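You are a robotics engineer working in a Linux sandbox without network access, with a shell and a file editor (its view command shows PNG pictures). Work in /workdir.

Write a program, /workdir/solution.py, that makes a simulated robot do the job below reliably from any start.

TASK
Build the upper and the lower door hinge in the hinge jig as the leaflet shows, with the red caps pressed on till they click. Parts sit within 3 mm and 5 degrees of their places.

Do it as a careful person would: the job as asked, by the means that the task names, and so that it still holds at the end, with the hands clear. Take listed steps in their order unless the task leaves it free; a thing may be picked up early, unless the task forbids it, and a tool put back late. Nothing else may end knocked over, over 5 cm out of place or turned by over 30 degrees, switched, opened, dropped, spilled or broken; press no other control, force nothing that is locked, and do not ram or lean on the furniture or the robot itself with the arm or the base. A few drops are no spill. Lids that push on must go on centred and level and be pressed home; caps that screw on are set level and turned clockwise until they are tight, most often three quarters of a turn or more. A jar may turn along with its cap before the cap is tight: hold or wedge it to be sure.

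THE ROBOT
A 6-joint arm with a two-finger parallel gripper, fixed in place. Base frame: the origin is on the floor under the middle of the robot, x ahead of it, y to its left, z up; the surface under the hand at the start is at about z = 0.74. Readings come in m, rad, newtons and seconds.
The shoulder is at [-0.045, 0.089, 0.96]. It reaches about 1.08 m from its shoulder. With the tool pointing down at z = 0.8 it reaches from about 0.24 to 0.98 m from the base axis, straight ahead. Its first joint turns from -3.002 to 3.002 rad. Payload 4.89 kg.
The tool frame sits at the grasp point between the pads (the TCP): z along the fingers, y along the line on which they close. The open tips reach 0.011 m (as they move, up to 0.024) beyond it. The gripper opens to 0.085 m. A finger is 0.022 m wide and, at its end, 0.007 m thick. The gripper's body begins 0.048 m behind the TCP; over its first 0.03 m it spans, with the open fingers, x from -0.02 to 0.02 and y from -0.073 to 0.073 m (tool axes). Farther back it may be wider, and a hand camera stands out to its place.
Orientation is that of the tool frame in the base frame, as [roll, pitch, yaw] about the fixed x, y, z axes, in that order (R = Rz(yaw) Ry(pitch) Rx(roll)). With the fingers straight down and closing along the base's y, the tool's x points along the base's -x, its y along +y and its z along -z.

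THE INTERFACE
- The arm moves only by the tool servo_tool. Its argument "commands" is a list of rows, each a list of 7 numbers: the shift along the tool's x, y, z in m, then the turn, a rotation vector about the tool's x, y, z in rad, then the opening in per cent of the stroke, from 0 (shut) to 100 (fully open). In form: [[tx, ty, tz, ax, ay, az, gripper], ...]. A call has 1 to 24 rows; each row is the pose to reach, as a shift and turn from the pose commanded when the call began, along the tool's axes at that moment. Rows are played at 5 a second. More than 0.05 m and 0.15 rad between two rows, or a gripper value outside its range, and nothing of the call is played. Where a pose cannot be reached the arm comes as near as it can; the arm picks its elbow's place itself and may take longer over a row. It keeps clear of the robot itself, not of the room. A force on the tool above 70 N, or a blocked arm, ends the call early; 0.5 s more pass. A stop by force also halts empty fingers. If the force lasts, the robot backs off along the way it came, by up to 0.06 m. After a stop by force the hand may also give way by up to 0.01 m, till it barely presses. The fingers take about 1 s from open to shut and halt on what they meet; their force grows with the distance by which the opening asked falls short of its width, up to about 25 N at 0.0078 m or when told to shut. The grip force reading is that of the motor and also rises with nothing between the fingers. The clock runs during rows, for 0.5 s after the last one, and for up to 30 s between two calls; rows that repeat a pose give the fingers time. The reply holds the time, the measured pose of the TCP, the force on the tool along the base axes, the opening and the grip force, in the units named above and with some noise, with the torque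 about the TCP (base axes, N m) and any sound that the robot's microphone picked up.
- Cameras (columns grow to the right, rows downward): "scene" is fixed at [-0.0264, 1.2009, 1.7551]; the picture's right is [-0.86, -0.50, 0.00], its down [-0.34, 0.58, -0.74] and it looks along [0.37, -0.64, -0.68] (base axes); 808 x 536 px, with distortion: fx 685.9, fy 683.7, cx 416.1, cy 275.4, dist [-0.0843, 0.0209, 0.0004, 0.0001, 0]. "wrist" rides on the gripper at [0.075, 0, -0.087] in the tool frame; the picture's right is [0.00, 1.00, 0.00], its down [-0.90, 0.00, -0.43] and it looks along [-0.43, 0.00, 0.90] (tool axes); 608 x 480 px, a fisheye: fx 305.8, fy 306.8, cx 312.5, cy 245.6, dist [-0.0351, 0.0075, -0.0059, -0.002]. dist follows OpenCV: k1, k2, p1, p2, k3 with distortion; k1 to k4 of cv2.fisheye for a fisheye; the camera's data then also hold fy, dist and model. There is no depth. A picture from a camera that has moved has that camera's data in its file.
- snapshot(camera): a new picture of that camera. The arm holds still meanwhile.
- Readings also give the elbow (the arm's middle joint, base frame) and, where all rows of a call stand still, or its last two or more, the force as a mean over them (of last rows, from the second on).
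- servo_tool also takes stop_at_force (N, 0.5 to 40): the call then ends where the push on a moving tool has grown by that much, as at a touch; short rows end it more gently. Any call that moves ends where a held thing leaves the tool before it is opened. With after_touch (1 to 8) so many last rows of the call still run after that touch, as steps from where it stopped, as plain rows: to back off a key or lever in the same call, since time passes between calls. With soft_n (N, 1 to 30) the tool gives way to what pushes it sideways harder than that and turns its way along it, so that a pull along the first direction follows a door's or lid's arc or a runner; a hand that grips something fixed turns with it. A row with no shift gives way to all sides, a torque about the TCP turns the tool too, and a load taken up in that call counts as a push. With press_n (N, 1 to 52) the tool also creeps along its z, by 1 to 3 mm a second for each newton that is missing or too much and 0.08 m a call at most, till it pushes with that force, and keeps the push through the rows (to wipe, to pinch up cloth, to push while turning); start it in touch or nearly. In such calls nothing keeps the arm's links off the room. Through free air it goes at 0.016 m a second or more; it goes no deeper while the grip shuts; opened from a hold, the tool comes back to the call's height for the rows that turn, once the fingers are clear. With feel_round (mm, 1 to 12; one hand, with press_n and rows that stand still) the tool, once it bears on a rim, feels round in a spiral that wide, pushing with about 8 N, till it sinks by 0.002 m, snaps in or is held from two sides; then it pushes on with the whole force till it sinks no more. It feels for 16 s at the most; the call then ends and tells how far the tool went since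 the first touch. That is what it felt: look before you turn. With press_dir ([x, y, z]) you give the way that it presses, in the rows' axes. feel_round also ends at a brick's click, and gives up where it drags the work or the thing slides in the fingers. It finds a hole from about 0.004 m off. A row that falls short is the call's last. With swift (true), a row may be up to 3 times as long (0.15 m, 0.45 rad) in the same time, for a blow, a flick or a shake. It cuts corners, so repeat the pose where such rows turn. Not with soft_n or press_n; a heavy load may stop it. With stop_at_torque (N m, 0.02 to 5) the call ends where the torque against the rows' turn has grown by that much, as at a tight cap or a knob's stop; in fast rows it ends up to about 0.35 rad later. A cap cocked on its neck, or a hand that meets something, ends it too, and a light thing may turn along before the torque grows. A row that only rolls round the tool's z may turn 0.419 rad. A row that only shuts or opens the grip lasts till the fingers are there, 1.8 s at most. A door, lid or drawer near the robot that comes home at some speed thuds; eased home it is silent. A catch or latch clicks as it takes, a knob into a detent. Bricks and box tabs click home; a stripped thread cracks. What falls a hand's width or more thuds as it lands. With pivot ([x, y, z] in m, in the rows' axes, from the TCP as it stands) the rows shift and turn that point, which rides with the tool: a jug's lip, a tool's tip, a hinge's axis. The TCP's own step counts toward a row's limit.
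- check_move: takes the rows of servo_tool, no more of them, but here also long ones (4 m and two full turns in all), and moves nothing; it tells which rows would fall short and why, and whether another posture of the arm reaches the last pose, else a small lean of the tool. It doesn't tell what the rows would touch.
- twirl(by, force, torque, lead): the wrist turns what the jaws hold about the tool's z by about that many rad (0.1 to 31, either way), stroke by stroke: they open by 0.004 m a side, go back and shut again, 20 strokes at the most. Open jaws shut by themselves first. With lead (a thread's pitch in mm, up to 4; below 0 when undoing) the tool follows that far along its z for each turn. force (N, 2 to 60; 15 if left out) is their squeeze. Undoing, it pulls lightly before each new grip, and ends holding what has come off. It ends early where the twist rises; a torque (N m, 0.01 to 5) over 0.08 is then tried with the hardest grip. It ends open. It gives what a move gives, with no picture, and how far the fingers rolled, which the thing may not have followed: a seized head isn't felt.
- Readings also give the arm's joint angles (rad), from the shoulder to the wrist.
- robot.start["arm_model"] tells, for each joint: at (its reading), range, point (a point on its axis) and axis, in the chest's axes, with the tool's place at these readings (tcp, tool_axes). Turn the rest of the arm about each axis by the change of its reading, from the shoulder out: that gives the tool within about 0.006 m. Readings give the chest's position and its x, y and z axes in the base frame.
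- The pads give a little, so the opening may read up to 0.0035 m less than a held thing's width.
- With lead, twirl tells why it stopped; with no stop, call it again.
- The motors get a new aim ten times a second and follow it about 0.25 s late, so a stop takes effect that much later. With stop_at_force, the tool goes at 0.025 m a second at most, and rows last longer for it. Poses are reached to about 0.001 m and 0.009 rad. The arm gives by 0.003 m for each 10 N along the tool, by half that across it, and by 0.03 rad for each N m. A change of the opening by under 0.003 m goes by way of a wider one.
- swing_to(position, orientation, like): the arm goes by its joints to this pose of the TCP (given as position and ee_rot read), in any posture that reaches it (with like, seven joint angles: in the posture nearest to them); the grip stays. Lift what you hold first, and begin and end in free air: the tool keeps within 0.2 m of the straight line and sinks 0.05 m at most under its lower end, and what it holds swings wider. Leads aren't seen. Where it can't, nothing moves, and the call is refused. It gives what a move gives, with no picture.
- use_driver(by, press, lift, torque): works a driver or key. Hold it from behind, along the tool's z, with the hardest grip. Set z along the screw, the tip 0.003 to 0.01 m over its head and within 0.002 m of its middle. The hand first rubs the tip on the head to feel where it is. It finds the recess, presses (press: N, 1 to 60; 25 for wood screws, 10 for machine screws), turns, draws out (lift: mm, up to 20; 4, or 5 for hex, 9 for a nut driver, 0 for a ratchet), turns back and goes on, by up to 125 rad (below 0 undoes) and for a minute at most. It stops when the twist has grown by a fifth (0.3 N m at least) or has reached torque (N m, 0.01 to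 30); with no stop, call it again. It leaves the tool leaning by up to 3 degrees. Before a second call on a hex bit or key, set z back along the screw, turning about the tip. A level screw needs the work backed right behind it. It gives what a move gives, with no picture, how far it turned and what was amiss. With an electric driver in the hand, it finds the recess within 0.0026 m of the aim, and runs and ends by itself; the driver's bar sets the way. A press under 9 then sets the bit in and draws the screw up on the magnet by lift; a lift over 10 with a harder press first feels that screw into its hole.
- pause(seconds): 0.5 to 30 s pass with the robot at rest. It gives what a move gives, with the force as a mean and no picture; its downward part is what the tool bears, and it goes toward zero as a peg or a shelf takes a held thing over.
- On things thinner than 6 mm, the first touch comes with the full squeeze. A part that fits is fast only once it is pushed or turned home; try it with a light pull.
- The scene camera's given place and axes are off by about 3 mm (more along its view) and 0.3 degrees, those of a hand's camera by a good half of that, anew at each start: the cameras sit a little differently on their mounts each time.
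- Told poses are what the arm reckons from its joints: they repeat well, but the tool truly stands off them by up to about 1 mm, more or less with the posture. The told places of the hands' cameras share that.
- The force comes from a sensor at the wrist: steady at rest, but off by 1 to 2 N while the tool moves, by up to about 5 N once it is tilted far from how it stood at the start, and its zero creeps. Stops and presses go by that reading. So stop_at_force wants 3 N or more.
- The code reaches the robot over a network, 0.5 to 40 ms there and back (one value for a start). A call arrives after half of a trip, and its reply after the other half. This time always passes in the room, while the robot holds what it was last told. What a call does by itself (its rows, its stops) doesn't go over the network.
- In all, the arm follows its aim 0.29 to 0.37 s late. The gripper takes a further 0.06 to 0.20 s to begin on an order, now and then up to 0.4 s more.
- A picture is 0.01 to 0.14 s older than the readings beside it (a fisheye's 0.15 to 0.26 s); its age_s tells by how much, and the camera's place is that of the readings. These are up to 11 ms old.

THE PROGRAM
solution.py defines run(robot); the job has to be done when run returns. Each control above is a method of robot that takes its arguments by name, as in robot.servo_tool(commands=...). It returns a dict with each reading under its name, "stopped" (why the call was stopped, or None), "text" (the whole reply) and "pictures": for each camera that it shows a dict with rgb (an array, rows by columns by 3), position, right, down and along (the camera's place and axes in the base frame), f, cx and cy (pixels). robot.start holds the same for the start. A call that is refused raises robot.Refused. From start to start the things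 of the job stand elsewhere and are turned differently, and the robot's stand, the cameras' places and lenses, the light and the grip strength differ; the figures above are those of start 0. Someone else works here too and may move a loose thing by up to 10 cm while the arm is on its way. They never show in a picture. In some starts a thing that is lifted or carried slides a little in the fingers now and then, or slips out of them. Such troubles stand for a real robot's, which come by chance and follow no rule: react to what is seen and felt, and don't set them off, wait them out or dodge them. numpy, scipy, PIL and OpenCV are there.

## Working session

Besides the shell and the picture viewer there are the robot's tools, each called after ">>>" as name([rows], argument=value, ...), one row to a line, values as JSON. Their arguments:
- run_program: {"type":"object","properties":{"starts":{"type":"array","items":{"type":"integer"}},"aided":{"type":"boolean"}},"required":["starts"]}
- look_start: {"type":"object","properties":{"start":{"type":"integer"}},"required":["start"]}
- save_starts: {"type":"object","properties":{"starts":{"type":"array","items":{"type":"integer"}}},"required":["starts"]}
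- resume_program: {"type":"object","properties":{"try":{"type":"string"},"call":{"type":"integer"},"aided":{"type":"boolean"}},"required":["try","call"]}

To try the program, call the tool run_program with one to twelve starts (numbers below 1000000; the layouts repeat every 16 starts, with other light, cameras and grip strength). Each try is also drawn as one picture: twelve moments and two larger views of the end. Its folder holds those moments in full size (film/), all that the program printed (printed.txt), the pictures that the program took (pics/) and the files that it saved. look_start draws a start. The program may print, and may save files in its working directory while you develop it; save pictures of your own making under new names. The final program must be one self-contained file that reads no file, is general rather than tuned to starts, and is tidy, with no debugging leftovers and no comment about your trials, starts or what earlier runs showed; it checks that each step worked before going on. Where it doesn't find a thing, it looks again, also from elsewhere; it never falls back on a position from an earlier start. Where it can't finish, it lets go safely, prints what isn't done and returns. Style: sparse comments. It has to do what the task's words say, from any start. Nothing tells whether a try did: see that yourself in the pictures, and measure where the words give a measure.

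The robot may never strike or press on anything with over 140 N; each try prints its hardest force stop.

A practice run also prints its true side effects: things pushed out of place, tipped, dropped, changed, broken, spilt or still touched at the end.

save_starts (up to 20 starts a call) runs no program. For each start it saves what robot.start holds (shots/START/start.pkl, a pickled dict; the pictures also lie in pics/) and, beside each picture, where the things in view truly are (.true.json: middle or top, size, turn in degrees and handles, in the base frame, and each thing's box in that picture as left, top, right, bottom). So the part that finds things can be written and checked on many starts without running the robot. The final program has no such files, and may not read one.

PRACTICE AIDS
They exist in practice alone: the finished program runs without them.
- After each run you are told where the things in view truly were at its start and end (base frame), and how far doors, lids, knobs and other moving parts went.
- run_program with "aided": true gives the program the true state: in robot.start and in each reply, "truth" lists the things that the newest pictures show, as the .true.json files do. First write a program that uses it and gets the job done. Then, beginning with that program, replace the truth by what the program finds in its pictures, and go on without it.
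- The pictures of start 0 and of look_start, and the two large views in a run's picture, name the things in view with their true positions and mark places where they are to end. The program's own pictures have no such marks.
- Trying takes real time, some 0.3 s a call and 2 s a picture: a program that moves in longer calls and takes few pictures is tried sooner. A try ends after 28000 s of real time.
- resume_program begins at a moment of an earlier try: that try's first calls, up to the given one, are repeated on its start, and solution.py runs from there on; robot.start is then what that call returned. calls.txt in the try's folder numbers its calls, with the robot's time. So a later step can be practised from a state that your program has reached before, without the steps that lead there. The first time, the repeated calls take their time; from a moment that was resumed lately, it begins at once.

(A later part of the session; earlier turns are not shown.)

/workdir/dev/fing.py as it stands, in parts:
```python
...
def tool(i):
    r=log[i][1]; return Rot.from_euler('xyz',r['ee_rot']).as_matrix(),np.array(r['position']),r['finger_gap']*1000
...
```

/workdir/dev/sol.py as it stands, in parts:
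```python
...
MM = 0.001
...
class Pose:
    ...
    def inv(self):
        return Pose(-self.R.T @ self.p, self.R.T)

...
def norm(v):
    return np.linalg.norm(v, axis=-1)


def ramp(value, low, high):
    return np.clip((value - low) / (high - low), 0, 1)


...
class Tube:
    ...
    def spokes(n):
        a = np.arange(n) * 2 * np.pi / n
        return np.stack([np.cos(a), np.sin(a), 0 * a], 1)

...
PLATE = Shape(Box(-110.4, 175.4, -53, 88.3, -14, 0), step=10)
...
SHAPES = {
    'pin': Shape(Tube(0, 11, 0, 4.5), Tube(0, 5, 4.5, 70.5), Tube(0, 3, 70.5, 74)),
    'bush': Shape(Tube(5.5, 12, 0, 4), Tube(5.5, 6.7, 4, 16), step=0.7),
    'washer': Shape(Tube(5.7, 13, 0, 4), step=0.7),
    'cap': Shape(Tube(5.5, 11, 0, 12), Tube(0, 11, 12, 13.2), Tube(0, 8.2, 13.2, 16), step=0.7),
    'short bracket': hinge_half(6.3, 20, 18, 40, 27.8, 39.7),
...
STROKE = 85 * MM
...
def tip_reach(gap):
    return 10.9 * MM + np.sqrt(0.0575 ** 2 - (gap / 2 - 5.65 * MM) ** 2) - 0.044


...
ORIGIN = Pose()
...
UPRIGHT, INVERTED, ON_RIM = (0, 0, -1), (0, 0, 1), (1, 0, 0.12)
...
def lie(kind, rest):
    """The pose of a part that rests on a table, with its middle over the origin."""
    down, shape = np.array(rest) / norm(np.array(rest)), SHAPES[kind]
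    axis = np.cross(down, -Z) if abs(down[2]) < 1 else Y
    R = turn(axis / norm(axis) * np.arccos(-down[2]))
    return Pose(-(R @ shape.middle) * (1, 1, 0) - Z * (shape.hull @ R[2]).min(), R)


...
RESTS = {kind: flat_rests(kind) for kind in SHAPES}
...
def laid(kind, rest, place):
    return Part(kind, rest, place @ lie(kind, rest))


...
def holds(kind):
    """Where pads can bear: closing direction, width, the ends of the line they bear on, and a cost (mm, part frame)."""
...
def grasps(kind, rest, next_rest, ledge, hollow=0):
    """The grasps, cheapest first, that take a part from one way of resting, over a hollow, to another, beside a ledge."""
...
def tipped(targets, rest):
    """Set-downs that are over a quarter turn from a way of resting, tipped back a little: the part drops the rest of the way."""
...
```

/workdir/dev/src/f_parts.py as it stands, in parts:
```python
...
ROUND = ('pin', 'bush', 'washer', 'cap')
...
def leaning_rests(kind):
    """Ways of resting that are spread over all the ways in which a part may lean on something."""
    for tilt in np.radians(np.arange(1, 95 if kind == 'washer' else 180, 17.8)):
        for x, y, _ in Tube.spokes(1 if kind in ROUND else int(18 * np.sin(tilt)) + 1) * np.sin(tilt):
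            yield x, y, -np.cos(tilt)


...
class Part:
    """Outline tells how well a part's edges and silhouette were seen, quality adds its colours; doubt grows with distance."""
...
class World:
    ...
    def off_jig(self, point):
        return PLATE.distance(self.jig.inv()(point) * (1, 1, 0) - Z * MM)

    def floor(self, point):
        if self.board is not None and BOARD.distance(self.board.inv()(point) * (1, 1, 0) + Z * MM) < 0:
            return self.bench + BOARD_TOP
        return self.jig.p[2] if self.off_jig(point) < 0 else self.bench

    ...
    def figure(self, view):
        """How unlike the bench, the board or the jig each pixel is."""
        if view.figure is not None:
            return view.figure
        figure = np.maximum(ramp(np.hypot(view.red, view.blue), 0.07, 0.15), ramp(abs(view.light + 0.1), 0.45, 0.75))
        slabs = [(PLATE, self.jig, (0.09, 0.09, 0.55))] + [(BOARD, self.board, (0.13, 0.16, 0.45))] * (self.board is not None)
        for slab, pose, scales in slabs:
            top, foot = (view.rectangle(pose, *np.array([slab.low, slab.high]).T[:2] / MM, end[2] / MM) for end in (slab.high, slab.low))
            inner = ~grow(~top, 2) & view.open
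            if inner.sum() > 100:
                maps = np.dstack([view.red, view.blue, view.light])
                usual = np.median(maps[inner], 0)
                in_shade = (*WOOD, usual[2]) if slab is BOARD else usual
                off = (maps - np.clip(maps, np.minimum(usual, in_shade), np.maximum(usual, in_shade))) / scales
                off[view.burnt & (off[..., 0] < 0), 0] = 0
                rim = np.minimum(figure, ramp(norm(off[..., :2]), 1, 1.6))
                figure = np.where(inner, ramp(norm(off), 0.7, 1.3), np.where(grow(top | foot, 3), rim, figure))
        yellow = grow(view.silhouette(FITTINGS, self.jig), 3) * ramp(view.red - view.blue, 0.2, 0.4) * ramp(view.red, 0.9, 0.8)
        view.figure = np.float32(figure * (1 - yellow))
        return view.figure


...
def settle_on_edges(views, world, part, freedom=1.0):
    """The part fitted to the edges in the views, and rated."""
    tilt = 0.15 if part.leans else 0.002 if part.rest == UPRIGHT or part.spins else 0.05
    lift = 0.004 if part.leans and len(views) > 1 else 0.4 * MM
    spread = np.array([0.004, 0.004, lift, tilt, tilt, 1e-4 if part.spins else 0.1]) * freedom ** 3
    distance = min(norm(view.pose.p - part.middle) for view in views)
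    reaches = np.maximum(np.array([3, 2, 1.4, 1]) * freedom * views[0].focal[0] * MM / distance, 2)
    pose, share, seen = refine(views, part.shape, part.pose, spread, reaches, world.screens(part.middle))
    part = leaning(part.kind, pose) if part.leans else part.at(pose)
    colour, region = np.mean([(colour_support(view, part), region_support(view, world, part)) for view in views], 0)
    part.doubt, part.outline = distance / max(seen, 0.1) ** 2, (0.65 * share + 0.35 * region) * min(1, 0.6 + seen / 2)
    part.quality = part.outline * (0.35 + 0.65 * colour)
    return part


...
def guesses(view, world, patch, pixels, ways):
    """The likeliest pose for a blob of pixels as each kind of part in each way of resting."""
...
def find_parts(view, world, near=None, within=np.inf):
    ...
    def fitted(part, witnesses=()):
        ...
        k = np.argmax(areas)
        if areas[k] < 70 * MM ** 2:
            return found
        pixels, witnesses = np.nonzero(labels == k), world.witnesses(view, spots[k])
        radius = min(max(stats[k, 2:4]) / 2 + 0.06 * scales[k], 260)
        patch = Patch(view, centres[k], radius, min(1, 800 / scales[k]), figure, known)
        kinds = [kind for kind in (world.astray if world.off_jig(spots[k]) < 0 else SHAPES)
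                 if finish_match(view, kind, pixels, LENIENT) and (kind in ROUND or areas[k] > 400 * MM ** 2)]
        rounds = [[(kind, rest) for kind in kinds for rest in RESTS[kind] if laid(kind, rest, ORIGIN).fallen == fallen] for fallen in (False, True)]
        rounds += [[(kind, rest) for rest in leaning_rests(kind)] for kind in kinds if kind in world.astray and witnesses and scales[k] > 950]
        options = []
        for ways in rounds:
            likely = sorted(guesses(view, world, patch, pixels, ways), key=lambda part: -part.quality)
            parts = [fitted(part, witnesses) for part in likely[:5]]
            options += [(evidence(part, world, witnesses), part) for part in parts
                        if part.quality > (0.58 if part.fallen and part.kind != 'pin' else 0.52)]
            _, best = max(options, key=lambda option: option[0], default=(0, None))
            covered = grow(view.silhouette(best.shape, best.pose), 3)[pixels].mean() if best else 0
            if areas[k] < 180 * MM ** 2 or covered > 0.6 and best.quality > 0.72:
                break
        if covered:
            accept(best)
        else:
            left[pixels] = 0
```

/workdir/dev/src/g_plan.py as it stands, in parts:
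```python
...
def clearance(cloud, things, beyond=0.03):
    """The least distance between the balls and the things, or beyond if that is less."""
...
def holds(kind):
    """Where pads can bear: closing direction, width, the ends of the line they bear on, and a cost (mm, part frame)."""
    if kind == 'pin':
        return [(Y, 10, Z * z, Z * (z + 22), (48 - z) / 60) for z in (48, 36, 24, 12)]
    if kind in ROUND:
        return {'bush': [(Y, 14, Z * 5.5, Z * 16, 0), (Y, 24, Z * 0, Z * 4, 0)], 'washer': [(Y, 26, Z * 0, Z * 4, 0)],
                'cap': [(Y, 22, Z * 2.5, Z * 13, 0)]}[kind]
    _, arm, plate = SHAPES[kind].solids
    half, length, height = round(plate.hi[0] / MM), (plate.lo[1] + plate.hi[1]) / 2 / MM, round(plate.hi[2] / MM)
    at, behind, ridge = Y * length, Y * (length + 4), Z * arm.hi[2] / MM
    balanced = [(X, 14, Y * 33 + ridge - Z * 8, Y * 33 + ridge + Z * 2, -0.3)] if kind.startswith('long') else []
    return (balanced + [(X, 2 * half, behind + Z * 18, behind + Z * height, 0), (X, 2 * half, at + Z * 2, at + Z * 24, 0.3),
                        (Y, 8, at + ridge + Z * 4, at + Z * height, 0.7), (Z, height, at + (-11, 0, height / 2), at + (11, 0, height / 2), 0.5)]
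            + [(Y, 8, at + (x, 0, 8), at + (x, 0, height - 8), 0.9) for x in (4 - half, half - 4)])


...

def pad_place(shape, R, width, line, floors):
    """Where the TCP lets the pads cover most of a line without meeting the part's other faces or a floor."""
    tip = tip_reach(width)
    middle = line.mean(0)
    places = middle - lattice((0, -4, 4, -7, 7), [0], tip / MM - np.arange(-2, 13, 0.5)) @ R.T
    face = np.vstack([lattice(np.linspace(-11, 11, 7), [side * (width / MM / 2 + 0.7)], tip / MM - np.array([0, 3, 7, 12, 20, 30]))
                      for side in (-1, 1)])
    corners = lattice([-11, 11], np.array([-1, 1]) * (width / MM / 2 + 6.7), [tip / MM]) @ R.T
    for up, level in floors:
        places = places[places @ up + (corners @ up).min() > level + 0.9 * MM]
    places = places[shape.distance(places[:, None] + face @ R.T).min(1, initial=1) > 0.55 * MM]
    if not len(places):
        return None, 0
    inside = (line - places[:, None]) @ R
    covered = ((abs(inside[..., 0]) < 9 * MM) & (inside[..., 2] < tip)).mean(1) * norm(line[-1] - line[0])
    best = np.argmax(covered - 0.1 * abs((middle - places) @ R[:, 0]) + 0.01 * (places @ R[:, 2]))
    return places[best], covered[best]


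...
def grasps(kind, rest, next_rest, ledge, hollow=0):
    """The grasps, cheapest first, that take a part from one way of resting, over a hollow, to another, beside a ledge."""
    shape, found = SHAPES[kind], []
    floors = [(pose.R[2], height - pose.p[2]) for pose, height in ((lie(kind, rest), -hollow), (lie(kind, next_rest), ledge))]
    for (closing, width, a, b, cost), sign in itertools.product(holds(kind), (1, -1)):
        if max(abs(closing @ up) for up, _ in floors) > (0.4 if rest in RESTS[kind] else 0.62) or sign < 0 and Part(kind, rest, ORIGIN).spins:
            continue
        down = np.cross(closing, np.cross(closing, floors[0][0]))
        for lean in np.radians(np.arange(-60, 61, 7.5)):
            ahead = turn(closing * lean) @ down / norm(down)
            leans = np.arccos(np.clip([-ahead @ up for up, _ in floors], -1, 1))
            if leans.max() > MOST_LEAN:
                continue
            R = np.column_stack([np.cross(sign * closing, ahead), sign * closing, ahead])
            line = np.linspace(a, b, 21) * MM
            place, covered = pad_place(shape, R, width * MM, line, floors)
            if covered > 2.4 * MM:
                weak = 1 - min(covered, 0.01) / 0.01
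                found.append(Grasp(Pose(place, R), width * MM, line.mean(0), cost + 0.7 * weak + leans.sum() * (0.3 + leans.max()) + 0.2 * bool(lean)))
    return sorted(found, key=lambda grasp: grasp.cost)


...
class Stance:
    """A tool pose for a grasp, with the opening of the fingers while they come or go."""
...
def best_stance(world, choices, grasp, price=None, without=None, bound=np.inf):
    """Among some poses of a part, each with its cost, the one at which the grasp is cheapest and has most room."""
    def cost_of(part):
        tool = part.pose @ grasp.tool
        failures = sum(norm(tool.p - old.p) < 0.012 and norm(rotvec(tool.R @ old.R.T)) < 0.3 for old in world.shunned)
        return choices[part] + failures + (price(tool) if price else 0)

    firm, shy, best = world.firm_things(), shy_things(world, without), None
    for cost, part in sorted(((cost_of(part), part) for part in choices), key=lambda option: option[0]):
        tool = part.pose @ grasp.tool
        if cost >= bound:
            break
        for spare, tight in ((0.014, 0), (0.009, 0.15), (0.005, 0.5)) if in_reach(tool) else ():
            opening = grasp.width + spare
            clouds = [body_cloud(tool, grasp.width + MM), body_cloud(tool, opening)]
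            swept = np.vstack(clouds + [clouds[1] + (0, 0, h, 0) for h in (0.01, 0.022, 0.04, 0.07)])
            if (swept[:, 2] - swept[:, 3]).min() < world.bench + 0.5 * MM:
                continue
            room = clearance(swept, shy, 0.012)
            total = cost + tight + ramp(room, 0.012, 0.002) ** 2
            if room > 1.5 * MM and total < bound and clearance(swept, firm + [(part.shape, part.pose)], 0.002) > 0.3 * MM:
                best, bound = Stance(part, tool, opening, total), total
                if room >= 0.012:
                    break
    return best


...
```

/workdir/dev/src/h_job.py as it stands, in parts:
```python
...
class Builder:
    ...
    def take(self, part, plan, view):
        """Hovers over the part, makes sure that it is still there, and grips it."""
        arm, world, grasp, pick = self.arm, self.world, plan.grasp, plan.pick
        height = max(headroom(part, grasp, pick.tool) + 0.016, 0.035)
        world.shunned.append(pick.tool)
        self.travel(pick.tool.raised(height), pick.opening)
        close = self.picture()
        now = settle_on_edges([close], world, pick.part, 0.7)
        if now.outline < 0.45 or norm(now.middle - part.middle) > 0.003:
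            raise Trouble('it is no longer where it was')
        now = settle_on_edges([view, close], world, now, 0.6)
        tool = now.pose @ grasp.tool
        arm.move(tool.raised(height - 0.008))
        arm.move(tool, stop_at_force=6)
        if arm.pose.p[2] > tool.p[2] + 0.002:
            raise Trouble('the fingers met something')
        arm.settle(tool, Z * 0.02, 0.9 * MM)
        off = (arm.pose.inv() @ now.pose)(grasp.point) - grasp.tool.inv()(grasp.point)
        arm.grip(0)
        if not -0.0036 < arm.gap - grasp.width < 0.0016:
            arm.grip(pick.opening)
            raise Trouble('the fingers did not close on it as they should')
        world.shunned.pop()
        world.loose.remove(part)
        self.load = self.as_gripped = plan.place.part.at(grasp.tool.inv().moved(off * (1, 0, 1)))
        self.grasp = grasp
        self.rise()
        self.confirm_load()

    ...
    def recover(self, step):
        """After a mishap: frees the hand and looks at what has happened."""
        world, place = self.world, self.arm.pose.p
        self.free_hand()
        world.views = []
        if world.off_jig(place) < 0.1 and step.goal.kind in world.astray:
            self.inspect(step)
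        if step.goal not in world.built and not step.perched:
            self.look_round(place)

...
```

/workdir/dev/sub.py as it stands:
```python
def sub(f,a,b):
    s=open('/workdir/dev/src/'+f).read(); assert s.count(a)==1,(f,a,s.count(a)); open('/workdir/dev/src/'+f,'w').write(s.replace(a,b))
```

View /workdir/tmp/a.png

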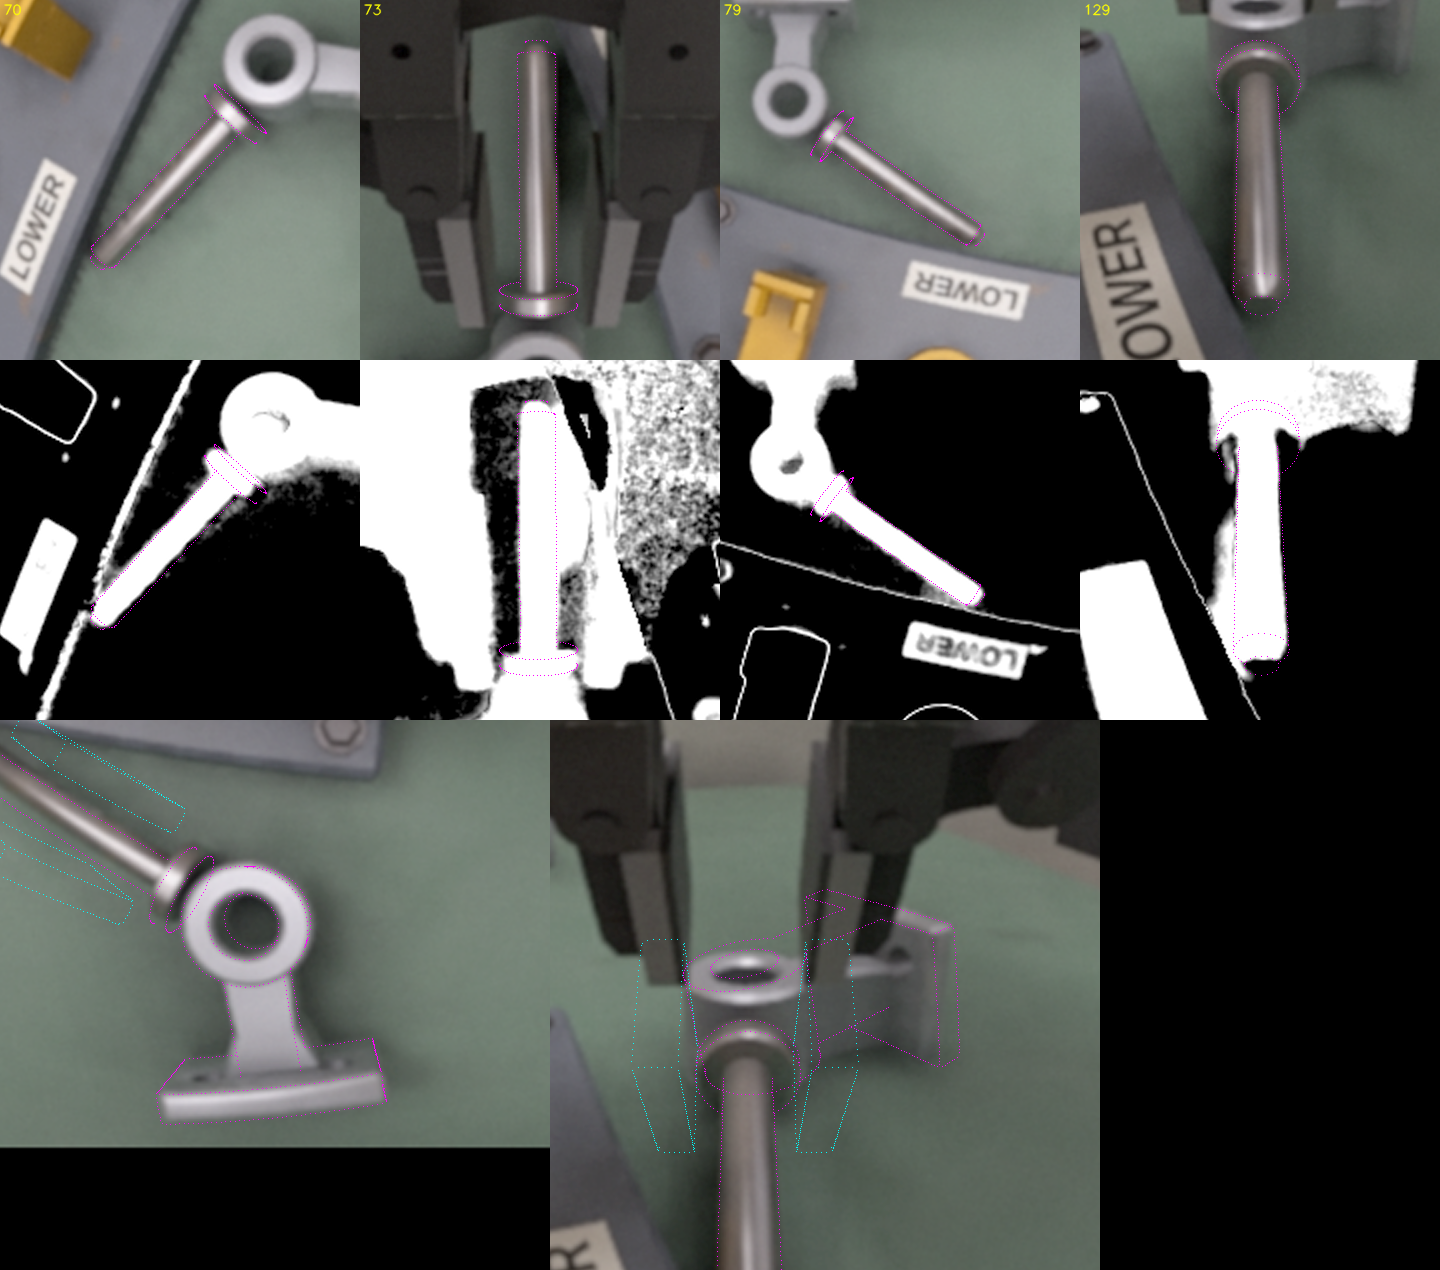

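```bash
cd /workdir/dev; grep -n "^\[\(19[0-9]\|2[0-6][0-9]\) " ../runs/010_start76/printed.txt | grep -v "find_board\|find_leaflet\|find_in_jig\|inspect\|recover" | cut -c1-210 | head -30; python lg.py 010_start76 194 200 0.04| cut -c1-200;  python lg.py 010_start76 212 218 0.04| cut -c1-200; grep -h "left the tool\|TROUBLE in confirm" ../runs/0{08,09,10}*/printed.txt | wc -l
```

```text
75:[192   414s] seek bush/2 (717.1,261.7,749.6) y-162.0 t111.7 q0.86 ERR [-0.1  0.3 -0.6] tilt 1 
76:[199   429s]    STOP stopped in row 4: the held thing left the tool; the commanded pose is now the measured one [0.7337, 0.267, 0.8112] [0.5, -0.8, -0.3]
77:[199   429s] TROUBLE in confirm_load it slipped from the fingers
80:[208   449s] look_round bush/2 (693.5,241.8,749.7) y7.7 t111.0 q0.91 <2.4s>
82:[210   454s] seek bush/2 (693.0,241.3,749.8) y8.2 t111.1 q0.86 ERR [-0.   0.7 -0.8] tilt 2 
83:[217   469s]    STOP stopped in row 7: the held thing left the tool; the commanded pose is now the measured one [0.6871, 0.2407, 0.8761] [-1.7, 0.1, 1.2]
84:[217   469s] TROUBLE in confirm_load it slipped from the fingers
87:[225   495s] look_round bush/1 (577.6,405.6,757.6) y89.0 t180.0 q0.80 bush/2 (681.2,226.7,749.6) y-76.4 t111.6 q0.83 <2.0s>
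89:[227   500s] seek bush/2 (681.6,227.1,749.6) y-77.0 t111.5 q0.84 ERR [-0.6 -0.1 -0.6] tilt 2 
90:[227   500s] plan_transfer NO PLAN <16.4s>
91:[227   500s] TROUBLE in make_room the hand cannot get at it
94:[236   535s] look_round bush/1 (577.6,405.6,757.6) y89.0 t180.0 q0.80 bush/2 (681.3,227.4,749.6) y-75.3 t112.1 q0.79 
96:[238   539s] seek bush/2 (681.0,226.6,749.5) y-74.5 t111.8 q0.88 ERR [ 0.   0.4 -0.5] tilt 1 
97:[238   539s] plan_transfer NO PLAN <12.8s>
98:[238   539s] TROUBLE in make_room the hand cannot get at it
101:[247   569s] look_round bush/2 (681.0,226.6,749.5) y-74.5 t111.8 q0.88 bush/1 (579.4,457.5,757.6) y89.0 t180.0 q0.70 bush/1 (578.3,405.6,757.6) y89.0 t180.0 q0.58 
103:[249   574s] seek bush/1 (578.4,457.4,757.4) y89.0 t180.0 q0.57 ERR [-0.4  0.6  0.6] tilt 0 
104:[255   593s] take plan c5.17 w24 pick (584.0,466.8,777.7) y-121.0 t142.5 o38 SPOT (530.1,-106.3,767.5) y-165.0 t150.1 gap 22.7 
105:[258   600s] in hand [-0.1  0.   0.2] -0.1deg q0.56 ERR [ 4.6  1.  -1.8] tilt -1
106:[261   604s] lower short 1.2 off [-0.5 -0.1] f[-1.1 -0.3  2.7] 
107:[263   608s] work_on NOT YET <8.4s>
108:[265   612s] seek bush/2 (548.2,-104.4,749.6) y-158.4 t111.4 q0.81 ERR [ 0.8  0.4 -0.6] tilt 2 <2.4s>
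194 t422 rows4  [734.4 267.3 806.5] [ 179.5  -21.5 -161. ] f [0.7, -0.2, -0.6] gap 28.5  
195 snap take | flanged bush [717 262 749] y-122 t113
196 t424 rows2  [734.4 267.5 798.7] [ 179.5  -21.4 -161. ] f [0.6, -0.4, -0.5] gap 28.5  
197 t426 rows2 {'stop_at_force': 6} [733.9 267.1 768.2] [ 179.5  -21.5 -161.5] f [0.6, -0.1, -0.1] gap 28.5  
198 t428 rows3  [734.4 267.4 769.2] [ 179.5  -21.6 -161.5] f [1.4, 0.1, 2.4] gap 11.5  
199 t429 rows5  [733.7 267.  811.2] [ 179.5  -21.6 -161.5] f [0.5, -0.8, -0.3] gap 0.0 stopped in row 4: the held thing left the tool; th 
200 t430 rows5  [733.6 267.1 871. ] [ 179.5  -21.5 -161.5] f [0.5, 0.0, -1.0] gap 0.0  
212 t462 rows4  [688.5 240.6 806.6] [-179.5   28.4 -170.4] f [-0.5, -0.4, 2.3] gap 38.4  
213 snap take | flanged bush [693 242 749] y-97 t113
214 t463 rows2  [686.8 241.3 797.6] [-179.4   30.8 -171. ] f [-1.4, 0.1, 1.5] gap 38.4  
215 t465 rows2 {'stop_at_force': 6} [686.9 240.8 771.1] [-179.8   30.7 -170.9] f [-0.9, 0.5, 1.9] gap 38.4  
216 t467 rows3  [686.9 240.5 773.2] [-179.8   30.8 -170.9] f [-3.0, -0.1, 5.7] gap 22.1  
217 t469 rows7  [687.1 240.7 876.1] [-179.8   30.7 -170.9] f [-1.7, 0.1, 1.2] gap 0.0 stopped in row 7: the held thing left the tool; th 
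218 t473 rows16  [593.5 163.3 904.6] [179.9  -0.2  88.1] f [0.4, 0.1, -0.4] gap 85.1  
70
```

```bash
cd /workdir/dev; cat t20.py; cat t10.py; cat > t37.py <<'E'
from t1 import *
import sys
def depth(kind,g):
    out=[]
    for closing,width,a,b,cost in holds(kind):
        if abs(width*MM-g.width)<1e-6 and norm((a+b)/2*MM-g.point)<1e-6:
            line=np.linspace(a,b,21)*MM; side=np.cross(closing,b-a)/norm(b-a); tip=tip_reach(g.width)
            for m in (0,1,2,3):
                ok=np.ones(21,bool)
                for s in(-1,1):
                    q=g.tool.inv()(line+s*m*MM*side); ok&=(abs(q[:,0])<11*MM)&(q[:,2]<tip)
                out.append(round(ok.mean()*norm(b-a),1))
            return out
for kind in sys.argv[1:]:
  for i,r in enumerate(RESTS[kind]):
    for j,n in enumerate(RESTS[kind]):
        if n==ON_RIM: continue
        t=laid(kind,n,ORIGIN); n2=next(iter(tipped({t:0},r))).rest
        for tag,nn in (('',n),('tipped',n2))[:1+(n2!=n)]:
            G=grasps(kind,r,nn,0)
            print(kind,i,'->',j,tag,len(G),' | '.join(f"w{g.width*1e3:.0f} c{g.cost:.1f} l{np.degrees(np.arccos(-g.tool.R[:,2]@lie(kind,r).R[2])):.0f}/{np.degrees(np.arccos(-g.tool.R[:,2]@lie(kind,nn).R[2])):.0f} {list(map(float,depth(kind,g)))}" for g in G[:(6 if r not in(UPRIGHT,INVERTED) else 3):(2 if r not in(UPRIGHT,INVERTED) else 1)]))
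E
python t37.py bush cap pin
```

```text
from t10 import *
# flips: every kind from every rest at several yaws, start 0
W,_=world_of(0); G=list(goals(W.jig)); rng=np.random.default_rng(0)
for n in map(int,sys.argv[1:]):
    name,goal,ledge=G[n]; W.built=[g[1] for g in G[:n]]; base=[p for p in W.loose if p.middle[1]>.3]
    for rest in RESTS[goal.kind]:
        out=[]; t=time.time()
        for yaw in (0,2,4):
            p=laid(goal.kind,rest,flat(.47,.13,.74,yaw)); o=''
            for k in range(4):
                W.loose=base+[p]; pl=plan_transfer(W,p,goal,ledge)
                if pl is None: o+='X'; break
                o+=f"{'J' if pl.into_jig else nm(pl.place.part)[-1]}({lean(pl.pick.tool)},{lean(pl.place.tool)},w{pl.grasp.width*1e3:.0f})"
                if pl.into_jig: break
                p=pl.place.part
                if p.leans:
                    d=-p.pose.R[2]; r=max([r for r in RESTS[p.kind] if r!=ON_RIM],key=lambda r:-lie(p.kind,r).R[2]@d); e=-lie(p.kind,r).R[2]; ax=np.cross(e,d)
                    p=Part(p.kind,r,p.pose@Pose(R=turn(ax/norm(ax)*np.arccos(e@d)))).set_on(.74); o+=nm(p)[-1]+'>'
            out.append(o)
        print(name[:12],RESTS[goal.kind].index(rest),f'{time.time()-t:.0f}s',*out,sep='  ')
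from t1 import *
from t8 import truth_pose
import json,time,sys,glob
def world_of(s):
    d=pickle.load(open(f'../shots/{s}/start.pkl','rb')); sv=View(d['pictures']['scene'])
    J,q=find_jig([sv])
    if s==8: J=J@flat(0.065,0.035,0,np.pi)
    W=World(J); W.board,_=find_board([sv],J); W.leaflet,_=find_leaflet([sv],J)
    T=[]
    for c in ('scene','wrist'):
        for x in json.load(open(f'../shots/{s}/pics/000_{c}.true.json'))['things']:
            if not any(x['centre']==y['centre'] for y in T): T.append(x)
    for x in T:
        k,P=truth_pose(x)
        if x['name']=='peg board': W.board=flat(*x['centre'][:2],.74,np.radians(x['yaw']))
        if k is None: continue
        rest=RESTS[k][{0:0,180:1}.get(x['tilt'],1)]
        P=flat(*x['centre'][:2],max(.74,x['foot_top_z'][0]),np.radians(x['yaw']-90*(x['tilt']==95)))@lie(k,rest)
        W.loose.append(Part(k,rest,P))
    return W,tool_of(d)
def lean(t): return round(np.degrees(np.arccos(np.clip(-t.R[2,2],-1,1))))
if __name__=='__main__':
  for s in map(int,sys.argv[1:] or range(16)):
    W,tool=world_of(s); out=[]; t0=time.time()
    for name,goal,ledge in goals(W.jig):
        c=sorted([p for p in W.loose if p.kind==goal.kind],key=lambda p:p.rest!=goal.rest)
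        if not c: out.append(name[:6]+':none'); W.built.append(goal); continue
        p=c[0]
        for k in range(3):
            pl=plan_transfer(W,p,goal,ledge)
            if pl is None: out.append(f'{name}:NOPLAN'); break
            W.loose.remove(p)
            load=Part(p.kind,p.rest,pl.grasp.tool.inv())
            r=route(W,pl.pick.tool.raised(.03),pl.place.tool.raised(.085),pl.grasp.width,load)
            if pl.cost>1 or not pl.into_jig or r is None or s==0: out.append(f"{p.kind}{'' if pl.into_jig else '>spot'} c{pl.cost:.1f} w{pl.grasp.width*1e3:.0f} l{lean(pl.pick.tool)}/{lean(pl.place.tool)} o{(pl.pick.opening-pl.grasp.width)*1e3:.0f} {'NOROUTE' if r is None else len(r)}")
            if pl.into_jig: break
            p=pl.place.part; W.loose.append(p)
        W.built.append(goal)
    print(s,round(time.time()-t0,1),' | '.join(out))
bush 0 -> 0  20 w14 c0.0 l0/0 [10.5, 10.5, 10.5, 10.5] | w14 c0.3 l8/8 [10.0, 10.0, 10.0, 9.5] | w14 c0.3 l8/8 [10.0, 10.0, 10.0, 9.5]
bush 0 -> 1  0 
bush 0 -> 2  0 
bush 0 -> 2 tipped 4 w14 c2.4 l53/40 [7.0, 5.5, 4.5, 3.0] | w14 c2.5 l45/48 [4.0, 3.0, 2.0, 1.0] | w14 c2.6 l60/33 [7.0, 5.5, 4.0, 2.0]
bush 1 -> 0  0 
bush 1 -> 1  17 w24 c0.4 l0/0 [4.0, 4.0, 4.0, 4.0] | w24 c0.7 l8/8 [4.0, 4.0, 4.0, 4.0] | w24 c0.7 l8/8 [4.0, 4.0, 4.0, 4.0]
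bush 1 -> 2  8 w24 c1.7 l30/37 [4.0, 4.0, 4.0, 4.0] | w24 c1.7 l38/30 [4.0, 4.0, 4.0, 4.0] | w24 c1.9 l23/45 [4.0, 4.0, 4.0, 4.0]
bush 2 -> 0  0 
bush 2 -> 0 tipped 18 w24 c1.8 l37/34 [4.0, 4.0, 4.0, 0.6] | w14 c1.9 l22/49 [9.0, 0.0, 0.0, 0.0] | w24 c1.9 l30/42 [4.0, 4.0, 0.0, 0.0]
bush 2 -> 1  16 w24 c1.7 l30/37 [4.0, 4.0, 4.0, 4.0] | w24 c1.7 l37/30 [4.0, 4.0, 4.0, 4.0] | w24 c1.9 l23/45 [4.0, 4.0, 4.0, 4.0]
bush 2 -> 2  46 w14 c0.2 lnan/nan [9.5, 9.0, 8.5, 8.0] | w24 c0.4 lnan/nan [4.0, 4.0, 4.0, 4.0] | w14 c0.5 l7/7 [9.0, 9.0, 8.5, 8.5]
bush 3 -> 0  6 w14 c2.7 l45/52 [3.5, 2.5, 1.5, 0.0] | w14 c2.8 l38/59 [5.0, 3.5, 2.0, 0.5] | w14 c2.9 l60/37 [4.5, 4.0, 3.0, 2.5]
bush 3 -> 1  12 w24 c2.2 l45/38 [4.0, 4.0, 4.0, 4.0] | w24 c2.2 l38/46 [4.0, 4.0, 4.0, 4.0] | w24 c2.4 l53/31 [4.0, 4.0, 4.0, 4.0]
bush 3 -> 2  38 w14 c0.4 l0/16 [9.0, 9.0, 8.0, 0.0] | w14 c0.5 l15/1 [9.5, 9.0, 8.5, 8.0] | w14 c0.5 l7/8 [9.0, 9.0, 8.5, 8.5]
cap 0 -> 0  17 w22 c0.0 l0/0 [10.5, 10.5, 10.5, 10.5] | w22 c0.3 l8/8 [10.5, 10.5, 10.5, 10.0] | w22 c0.3 l8/8 [10.5, 10.5, 10.5, 10.0]
cap 0 -> 1  0 
cap 0 -> 2  5 w22 c2.3 l53/37 [7.0, 5.5, 4.5, 3.0] | w22 c2.3 l45/45 [4.0, 3.0, 2.0, 1.0] | w22 c2.5 l60/30 [8.0, 6.5, 5.0, 3.0]
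cap 1 -> 0  0 
cap 1 -> 1  17 w22 c0.0 l0/0 [10.5, 10.5, 10.5, 10.5] | w22 c0.3 l8/8 [10.5, 10.5, 10.5, 10.0] | w22 c0.3 l8/8 [10.5, 10.5, 10.5, 10.0]
cap 1 -> 2  5 w22 c2.3 l60/30 [10.0, 8.5, 6.5, 5.0] | w22 c2.3 l53/38 [7.0, 5.5, 4.5, 3.0] | w22 c2.3 l45/45 [4.0, 3.0, 2.0, 1.0]
cap 2 -> 0  10 w22 c2.3 l38/52 [7.0, 5.5, 4.5, 3.0] | w22 c2.3 l45/45 [4.0, 3.0, 2.0, 1.0] | w22 c2.4 l53/37 [5.5, 4.5, 4.0, 3.0]
cap 2 -> 1  10 w22 c2.3 l30/60 [10.0, 8.5, 6.5, 5.0] | w22 c2.3 l38/53 [7.0, 5.5, 4.5, 3.0] | w22 c2.3 l45/45 [4.0, 3.0, 2.0, 1.0]
cap 2 -> 2  34 w22 c0.0 l0/0 [10.5, 10.5, 10.5, 10.5] | w22 c0.3 l8/8 [10.5, 10.5, 10.5, 10.5] | w22 c0.3 l8/8 [10.5, 10.5, 10.5, 10.5]
pin 0 -> 0  68 w10 c0.0 l0/0 [22.0, 22.0, 22.0, 22.0] | w10 c0.2 l0/0 [22.0, 22.0, 22.0, 22.0] | w10 c0.3 l8/8 [22.0, 22.0, 22.0, 22.0]
pin 0 -> 1  16 w10 c2.4 l53/43 [9.4, 7.3, 6.3, 3.1] | w10 c2.4 l45/50 [8.4, 7.3, 5.2, 3.1] | w10 c2.5 l53/43 [11.5, 9.4, 8.4, 6.3]
pin 1 -> 0  32 w10 c2.3 l45/50 [9.4, 7.3, 6.3, 3.1] | w10 c2.4 l45/50 [11.5, 9.4, 8.4, 6.3] | w10 c2.5 l53/43 [9.4, 7.3, 6.3, 4.2]
pin 1 -> 1  136 w10 c0.0 l0/0 [22.0, 19.9, 19.9, 19.9] | w10 c0.2 l0/0 [22.0, 19.9, 19.9, 19.9] | w10 c0.3 l7/7 [22.0, 22.0, 16.8, 12.6]/workdir/dev/t37.py:21: RuntimeWarning: invalid value encountered in arccos
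  print(kind,i,'->',j,tag,len(G),' | '.join(f"w{g.width*1e3:.0f} c{g.cost:.1f} l{np.degrees(np.arccos(-g.tool.R[:,2]@lie(kind,r).R[2])):.0f}/{np.degrees(np.arccos(-g.tool.R[:,2]@lie(kind,nn).R[2])):.0f} {list(map(float,depth(kind,g)))}" for g in G[:(6 if r not in(UPRIGHT,INVERTED) else 3):(2 if r not in(UPRIGHT,INVERTED) else 1)]))
```

```bash
cd /workdir/dev; cp -r src /workdir/tmp/src_010; python - <<'E'
from sub import sub
sub('g_plan.py','''    if kind == 'pin':
        return [(Y, 10, Z * z, Z * (z + 22), (48 - z) / 60) for z in (48, 36, 24, 12)]
    if kind in ROUND:
        return {'bush': [(Y, 14, Z * 5.5, Z * 16, 0), (Y, 24, Z * 0, Z * 4, 0)], 'washer': [(Y, 26, Z * 0, Z * 4, 0)],
                'cap': [(Y, 22, Z * 2.5, Z * 13, 0)]}[kind]
''','''    if kind in ROUND:
        length = round(SHAPES[kind].high[2] / MM)
        by_the_ends = (Z, length, Z * length / 2 - X * 6, Z * length / 2 + X * 6, 1)
        return {'pin': [(Y, 10, Z * z, Z * (z + 22), (48 - z) / 60) for z in (48, 36, 24, 12)] + [by_the_ends],
                'bush': [(Y, 14, Z * 5.5, Z * 16, 0), (Y, 24, Z * 0, Z * 4, 0), by_the_ends],
                'washer': [(Y, 26, Z * 0, Z * 4, 0)], 'cap': [(Y, 22, Z * 2.5, Z * 13, 0), by_the_ends]}[kind]
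''')
sub('g_plan.py','''def pad_place(shape, R, width, line, floors):
    """Where the TCP lets the pads cover most of a line without meeting the part's other faces or a floor."""''','''def pad_place(shape, R, width, line, floors, margin):
    """Where the TCP lets the pads cover most of a strip along a line, clear of floors and of the part's other faces."""''')
sub('g_plan.py','''[side * (width / MM / 2 + 0.7)]''','''[side * ((width / 2 + margin) / MM + 0.15)]''')
sub('g_plan.py','''.min(1, initial=1) > 0.55 * MM]''','''.min(1, initial=1) > margin]''')
sub('g_plan.py','''    inside = (line - places[:, None]) @ R
    covered = ((abs(inside[..., 0]) < 9 * MM) & (inside[..., 2] < tip)).mean(1) * norm(line[-1] - line[0])
''','''    length = norm(line[-1] - line[0])
    aside = np.cross(R[:, 1], line[-1] - line[0]) * 2.3 * MM / length
    inside = np.array([(line + side - places[:, None]) @ R for side in (aside, -aside)])
    covered = ((abs(inside[..., 0]) < 11 * MM) & (inside[..., 2] < tip)).all(0).mean(1) * length
''')
sub('g_plan.py','''pad_place(shape, R, width * MM, line, floors)''','''pad_place(shape, R, width * MM, line, floors, (0.55 if kind in ROUND else 2.4) * MM)''')
sub('g_plan.py','''            if room > 1.5 * MM and total < bound and clearance(swept, firm + [(part.shape, part.pose)], 0.002) > 0.3 * MM:
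                best, bound = Stance(part, tool, opening, total), total
                if room >= 0.012:
                    break
''','''            close = firm + [(part.shape, part.pose)]
            if room < 1.5 * MM or total >= bound or clearance(swept, close, 0.002) < 0.3 * MM:
                continue
            grazing = 0.7 * any(clearance(swept[len(clouds[0]):] + (*way, 0), close, MM) < 0 for way in Tube.spokes(4) * 1.8 * MM)
            if total + grazing < bound:
                best, bound = Stance(part, tool, opening, total + grazing), total + grazing
            if room >= 0.012 and not grazing:
                break
''')
sub('g_plan.py','''            opening = grasp.width + spare
''','''            opening = min(grasp.width + spare, STROKE)
''')
sub('f_parts.py','''                off[view.burnt & (off[..., 0] < 0), 0] = 0
                rim = np.minimum(figure, ramp(norm(off[..., :2]), 1, 1.6))
''','''                off[view.burnt & (off[..., 0] < 0), 0] = 0
                brighter = 2 * np.maximum(off[..., 2], 0) * (slab is PLATE)
                off[..., 2] = np.maximum(abs(off[..., 2]), brighter)
                rim = np.minimum(figure, ramp(np.hypot(norm(off[..., :2]), brighter), 1, 1.6))
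''')
sub('f_parts.py','''    part.doubt, part.outline = distance / max(seen, 0.1) ** 2, (0.65 * share + 0.35 * region) * min(1, 0.6 + seen / 2)
''','''    weight = 0.5 if part.kind == 'pin' and part.fallen else 0.65
    part.doubt, part.outline = distance / max(seen, 0.1) ** 2, (weight * share + (1 - weight) * region) * min(1, 0.6 + seen / 2)
''')
sub('f_parts.py','''        rounds = [[(kind, rest) for kind in kinds for rest in RESTS[kind] if laid(kind, rest, ORIGIN).fallen == fallen] for fallen in (False, True)]
        rounds += [[(kind, rest) for rest in leaning_rests(kind)] for kind in kinds if kind in world.astray and witnesses and scales[k] > 950]
        options = []
        for ways in rounds:
            likely = sorted(guesses(view, world, patch, pixels, ways), key=lambda part: -part.quality)
            parts = [fitted(part, witnesses) for part in likely[:5]]
''','''        guess = functools.partial(guesses, view, world, patch, pixels)
        rounds = [guess([(kind, rest) for kind in kinds for rest in RESTS[kind] if Part(kind, rest, ORIGIN).fallen == fallen])
                  for fallen in (False, True)]
        if witnesses and scales[k] > 950:
            rounds += [[old for old in world.loose if old.leans and norm(old.middle - spots[k]) < 0.05]]
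            rounds += [guess([(kind, rest) for rest in leaning_rests(kind)]) for kind in kinds if kind in world.astray]
        options = []
        for later, guessed in enumerate(rounds):
            parts = [fitted(part, witnesses) for part in sorted(guessed, key=lambda part: -part.quality)[:5]]
''')
sub('f_parts.py','''            if areas[k] < 180 * MM ** 2 or covered > 0.6 and best.quality > 0.72:
''','''            plain = later and best and (best.leans or not best.fallen and best.kind not in world.astray)
            if areas[k] < 180 * MM ** 2 or covered > 0.6 and best.quality > (0.6 if plain else 0.72):
''')
sub('h_job.py','''        if now.outline < 0.45 or''','''        if now.outline < min(0.45, 0.7 * part.outline) or''')
sub('h_job.py','''        world.views = []
        if world.off_jig(place)''','''        world.views, world.loose = [], [part for part in world.loose if not part.leans or norm(part.middle - place) > 0.15]
        if world.off_jig(place)''')
E
python build.py; python t37.py bush cap pin 2>/dev/null | cut -c1-190 | grep -v "\-> .  0 $"; python t10.py 0 1 3 9 15 | cut -c1-900
```

```text
bush 0 -> 0  18 w14 c0.0 l0/0 [10.5, 10.5, 10.5, 10.5] | w14 c0.3 l8/8 [10.0, 10.0, 10.0, 9.5] | w14 c0.3 l8/8 [10.0, 10.0, 10.0, 9.5]
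bush 0 -> 2 tipped 3 w14 c2.6 l53/40 [7.0, 5.5, 4.5, 3.0] | w14 c2.8 l38/55 [4.0, 3.5, 2.5, 2.0] | w14 c2.8 l60/33 [7.0, 5.5, 4.0, 2.0]
bush 1 -> 1  17 w24 c0.4 l0/0 [4.0, 4.0, 4.0, 4.0] | w24 c0.7 l8/8 [4.0, 4.0, 4.0, 4.0] | w24 c0.7 l8/8 [4.0, 4.0, 4.0, 4.0]
bush 1 -> 2  8 w24 c1.7 l30/37 [4.0, 4.0, 4.0, 4.0] | w24 c1.7 l38/30 [4.0, 4.0, 4.0, 4.0] | w24 c1.9 l23/45 [4.0, 4.0, 4.0, 4.0]
bush 2 -> 0 tipped 16 w24 c1.9 l37/34 [4.0, 4.0, 4.0, 0.6] | w14 c1.9 l15/57 [9.0, 9.0, 9.0, 3.5] | w24 c1.9 l30/42 [4.0, 4.0, 4.0, 4.0]
bush 2 -> 1  16 w24 c1.7 l30/37 [4.0, 4.0, 4.0, 4.0] | w24 c1.7 l37/30 [4.0, 4.0, 4.0, 4.0] | w24 c1.9 l23/45 [4.0, 4.0, 4.0, 4.0]
bush 2 -> 2  74 w14 c0.1 lnan/nan [9.5, 9.0, 8.5, 8.0] | w14 c0.4 l7/7 [9.0, 9.0, 8.5, 8.5] | w24 c0.4 lnan/nan [4.0, 4.0, 4.0, 4.0]
bush 3 -> 0  2 w14 c3.0 l60/37 [4.5, 4.0, 3.0, 2.5]
bush 3 -> 1  12 w24 c2.2 l45/38 [4.0, 4.0, 4.0, 4.0] | w24 c2.2 l38/46 [4.0, 4.0, 4.0, 4.0] | w24 c2.4 l53/31 [4.0, 4.0, 4.0, 4.0]
bush 3 -> 2  66 w14 c0.4 l7/8 [9.0, 9.0, 8.5, 8.5] | w14 c0.5 l15/1 [9.5, 9.0, 8.5, 8.0] | w14 c0.5 l0/16 [9.0, 9.0, 8.0, 0.0]
cap 0 -> 0  17 w22 c0.0 l0/0 [10.5, 10.5, 10.5, 10.5] | w22 c0.3 l8/8 [10.0, 10.0, 10.0, 9.5] | w22 c0.3 l8/8 [10.0, 10.0, 10.0, 9.5]
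cap 0 -> 2  4 w22 c2.5 l53/37 [7.0, 5.5, 4.5, 3.0] | w22 c2.6 l38/52 [5.0, 4.5, 4.0, 3.0] | w22 c2.7 l30/60 [6.5, 6.0, 5.0, 4.5]
cap 1 -> 1  17 w22 c0.0 l0/0 [10.5, 10.5, 10.5, 10.5] | w22 c0.3 l8/8 [10.5, 10.5, 10.5, 10.5] | w22 c0.3 l8/8 [10.5, 10.5, 10.5, 10.5]
cap 1 -> 2  4 w22 c2.5 l38/53 [6.0, 5.0, 4.5, 3.5] | w22 c2.5 l53/38 [7.0, 5.5, 4.5, 3.0] | w22 c2.6 l60/30 [10.0, 8.5, 6.5, 5.0]
cap 2 -> 0  8 w22 c2.5 l38/52 [7.0, 5.5, 4.5, 3.0] | w22 c2.6 l53/37 [5.5, 4.5, 4.0, 3.0] | w22 c2.7 l60/30 [6.5, 6.0, 5.0, 4.5]
cap 2 -> 1  8 w22 c2.5 l53/38 [6.0, 5.0, 4.5, 3.5] | w22 c2.5 l53/38 [6.0, 5.0, 4.5, 3.5] | w22 c2.6 l30/60 [10.0, 8.5, 6.5, 5.0]
cap 2 -> 2  68 w22 c0.0 l0/0 [10.5, 10.5, 10.5, 10.5] | w22 c0.3 l8/8 [10.5, 10.5, 10.5, 10.5] | w22 c0.3 l8/8 [10.5, 10.5, 10.5, 10.5]
pin 0 -> 0  68 w10 c0.0 l0/0 [22.0, 22.0, 22.0, 22.0] | w10 c0.2 l0/0 [22.0, 22.0, 22.0, 22.0] | w10 c0.3 l8/8 [22.0, 22.0, 22.0, 22.0]
pin 0 -> 1  16 w10 c2.5 l45/50 [9.4, 7.3, 6.3, 4.2] | w10 c2.5 l45/50 [11.5, 9.4, 7.3, 6.3] | w10 c2.6 l45/50 [14.7, 12.6, 10.5, 8.4]
pin 1 -> 0  32 w10 c2.6 l53/43 [9.4, 7.3, 6.3, 4.2] | w10 c2.6 l45/50 [8.4, 6.3, 4.2, 3.1] | w10 c2.6 l45/50 [13.6, 11.5, 10.5, 8.4]
pin 1 -> 1  162 w10 c0.0 l0/0 [22.0, 19.9, 19.9, 19.9] | w10 c0.2 l0/0 [22.0, 19.9, 19.9, 19.9] | w10 c0.3 l7/7 [22.0, 22.0, 16.8, 12.6]
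0 13.7 pin c0.0 w10 l0/0 o14 15 | pin c0.0 w10 l0/0 o14 14 | short bracket c0.2 w56 l0/0 o14 33 | long bracket c-0.2 w14 l0/0 o14 14 | bush c0.0 w14 l0/0 o14 8 | bush c0.0 w14 l0/0 o14 14 | short leaf c0.2 w48 l0/0 o14 12 | long leaf c0.3 w14 l8/8 o14 24 | bush c0.7 w24 l0/0 o14 8 | bush c0.6 w24 l0/0 o14 10 | washer c0.8 w26 l0/0 o14 10 | washer c0.8 w26 l0/0 o14 13 | cap c0.0 w22 l0/0 o14 9 | cap c0.0 w22 l0/0 o14 9
1 17.4 short bracket>spot c1.5 w56 l23/23 o14 19
3 12.5 pin c2.7 w10 l53/43 o14 21
9 12.2 
15 12.7 
```

```bash
cd /workdir/dev; mkdir -p /workdir/tmp/old; cat /workdir/tmp/src_010/*.py > /workdir/tmp/old/sol.py; cp t1.py t8.py t10.py t20.py /workdir/tmp/old/; head -8 t8.py; (cd /workdir/tmp/old; sed -i 's#\.\./shots#/workdir/shots#g' t10.py; python t10.py 1 2 3 4 5 6 7 8 10 11 12 13 14 2>&1 | cut -c1-300 > old.txt) & python t10.py 1 2 3 4 5 6 7 8 10 11 12 13 14 | cut -c1-300; wait; cat /workdir/tmp/old/old.txt
```

```text
from t1 import *
import json
# colour statistics of parts in start wrist pictures
def truth_pose(x):
    kind={'hinge pin':'pin','flanged bush':'bush','nylon washer':'washer','red locking cap':'cap'}.get(x['name'],x['name'].replace('hinge ',''))
    if kind not in SHAPES: return None,None
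    R=turn(Z*np.radians(x['yaw']))@turn(X*np.radians(x['tilt']))
    return kind,Pose(np.array(x['centre'])-R@SHAPES[kind].middle,R)
1 19.4 short bracket>spot c1.5 w56 l23/23 o14 19
2 12.4 
3 12.0 pin c2.7 w10 l53/43 o14 21
4 12.0 washer c1.1 w26 l8/8 o14 10
5 13.3 
6 12.0 
7 12.5 
8 8.7 
10 12.1 
11 13.2 
12 12.2 
13 12.2 
14 8.6 
1 16.4 short bracket>spot c1.5 w56 l23/23 o14 19
2 9.7 
3 9.1 pin c2.5 w10 l45/50 o14 21
4 8.9 washer c1.1 w26 l8/8 o14 10
5 12.3 
6 10.7 
7 10.0 
8 6.7 
10 10.3 
11 12.4 
12 10.2 
13 12.6 
14 7.1 
```

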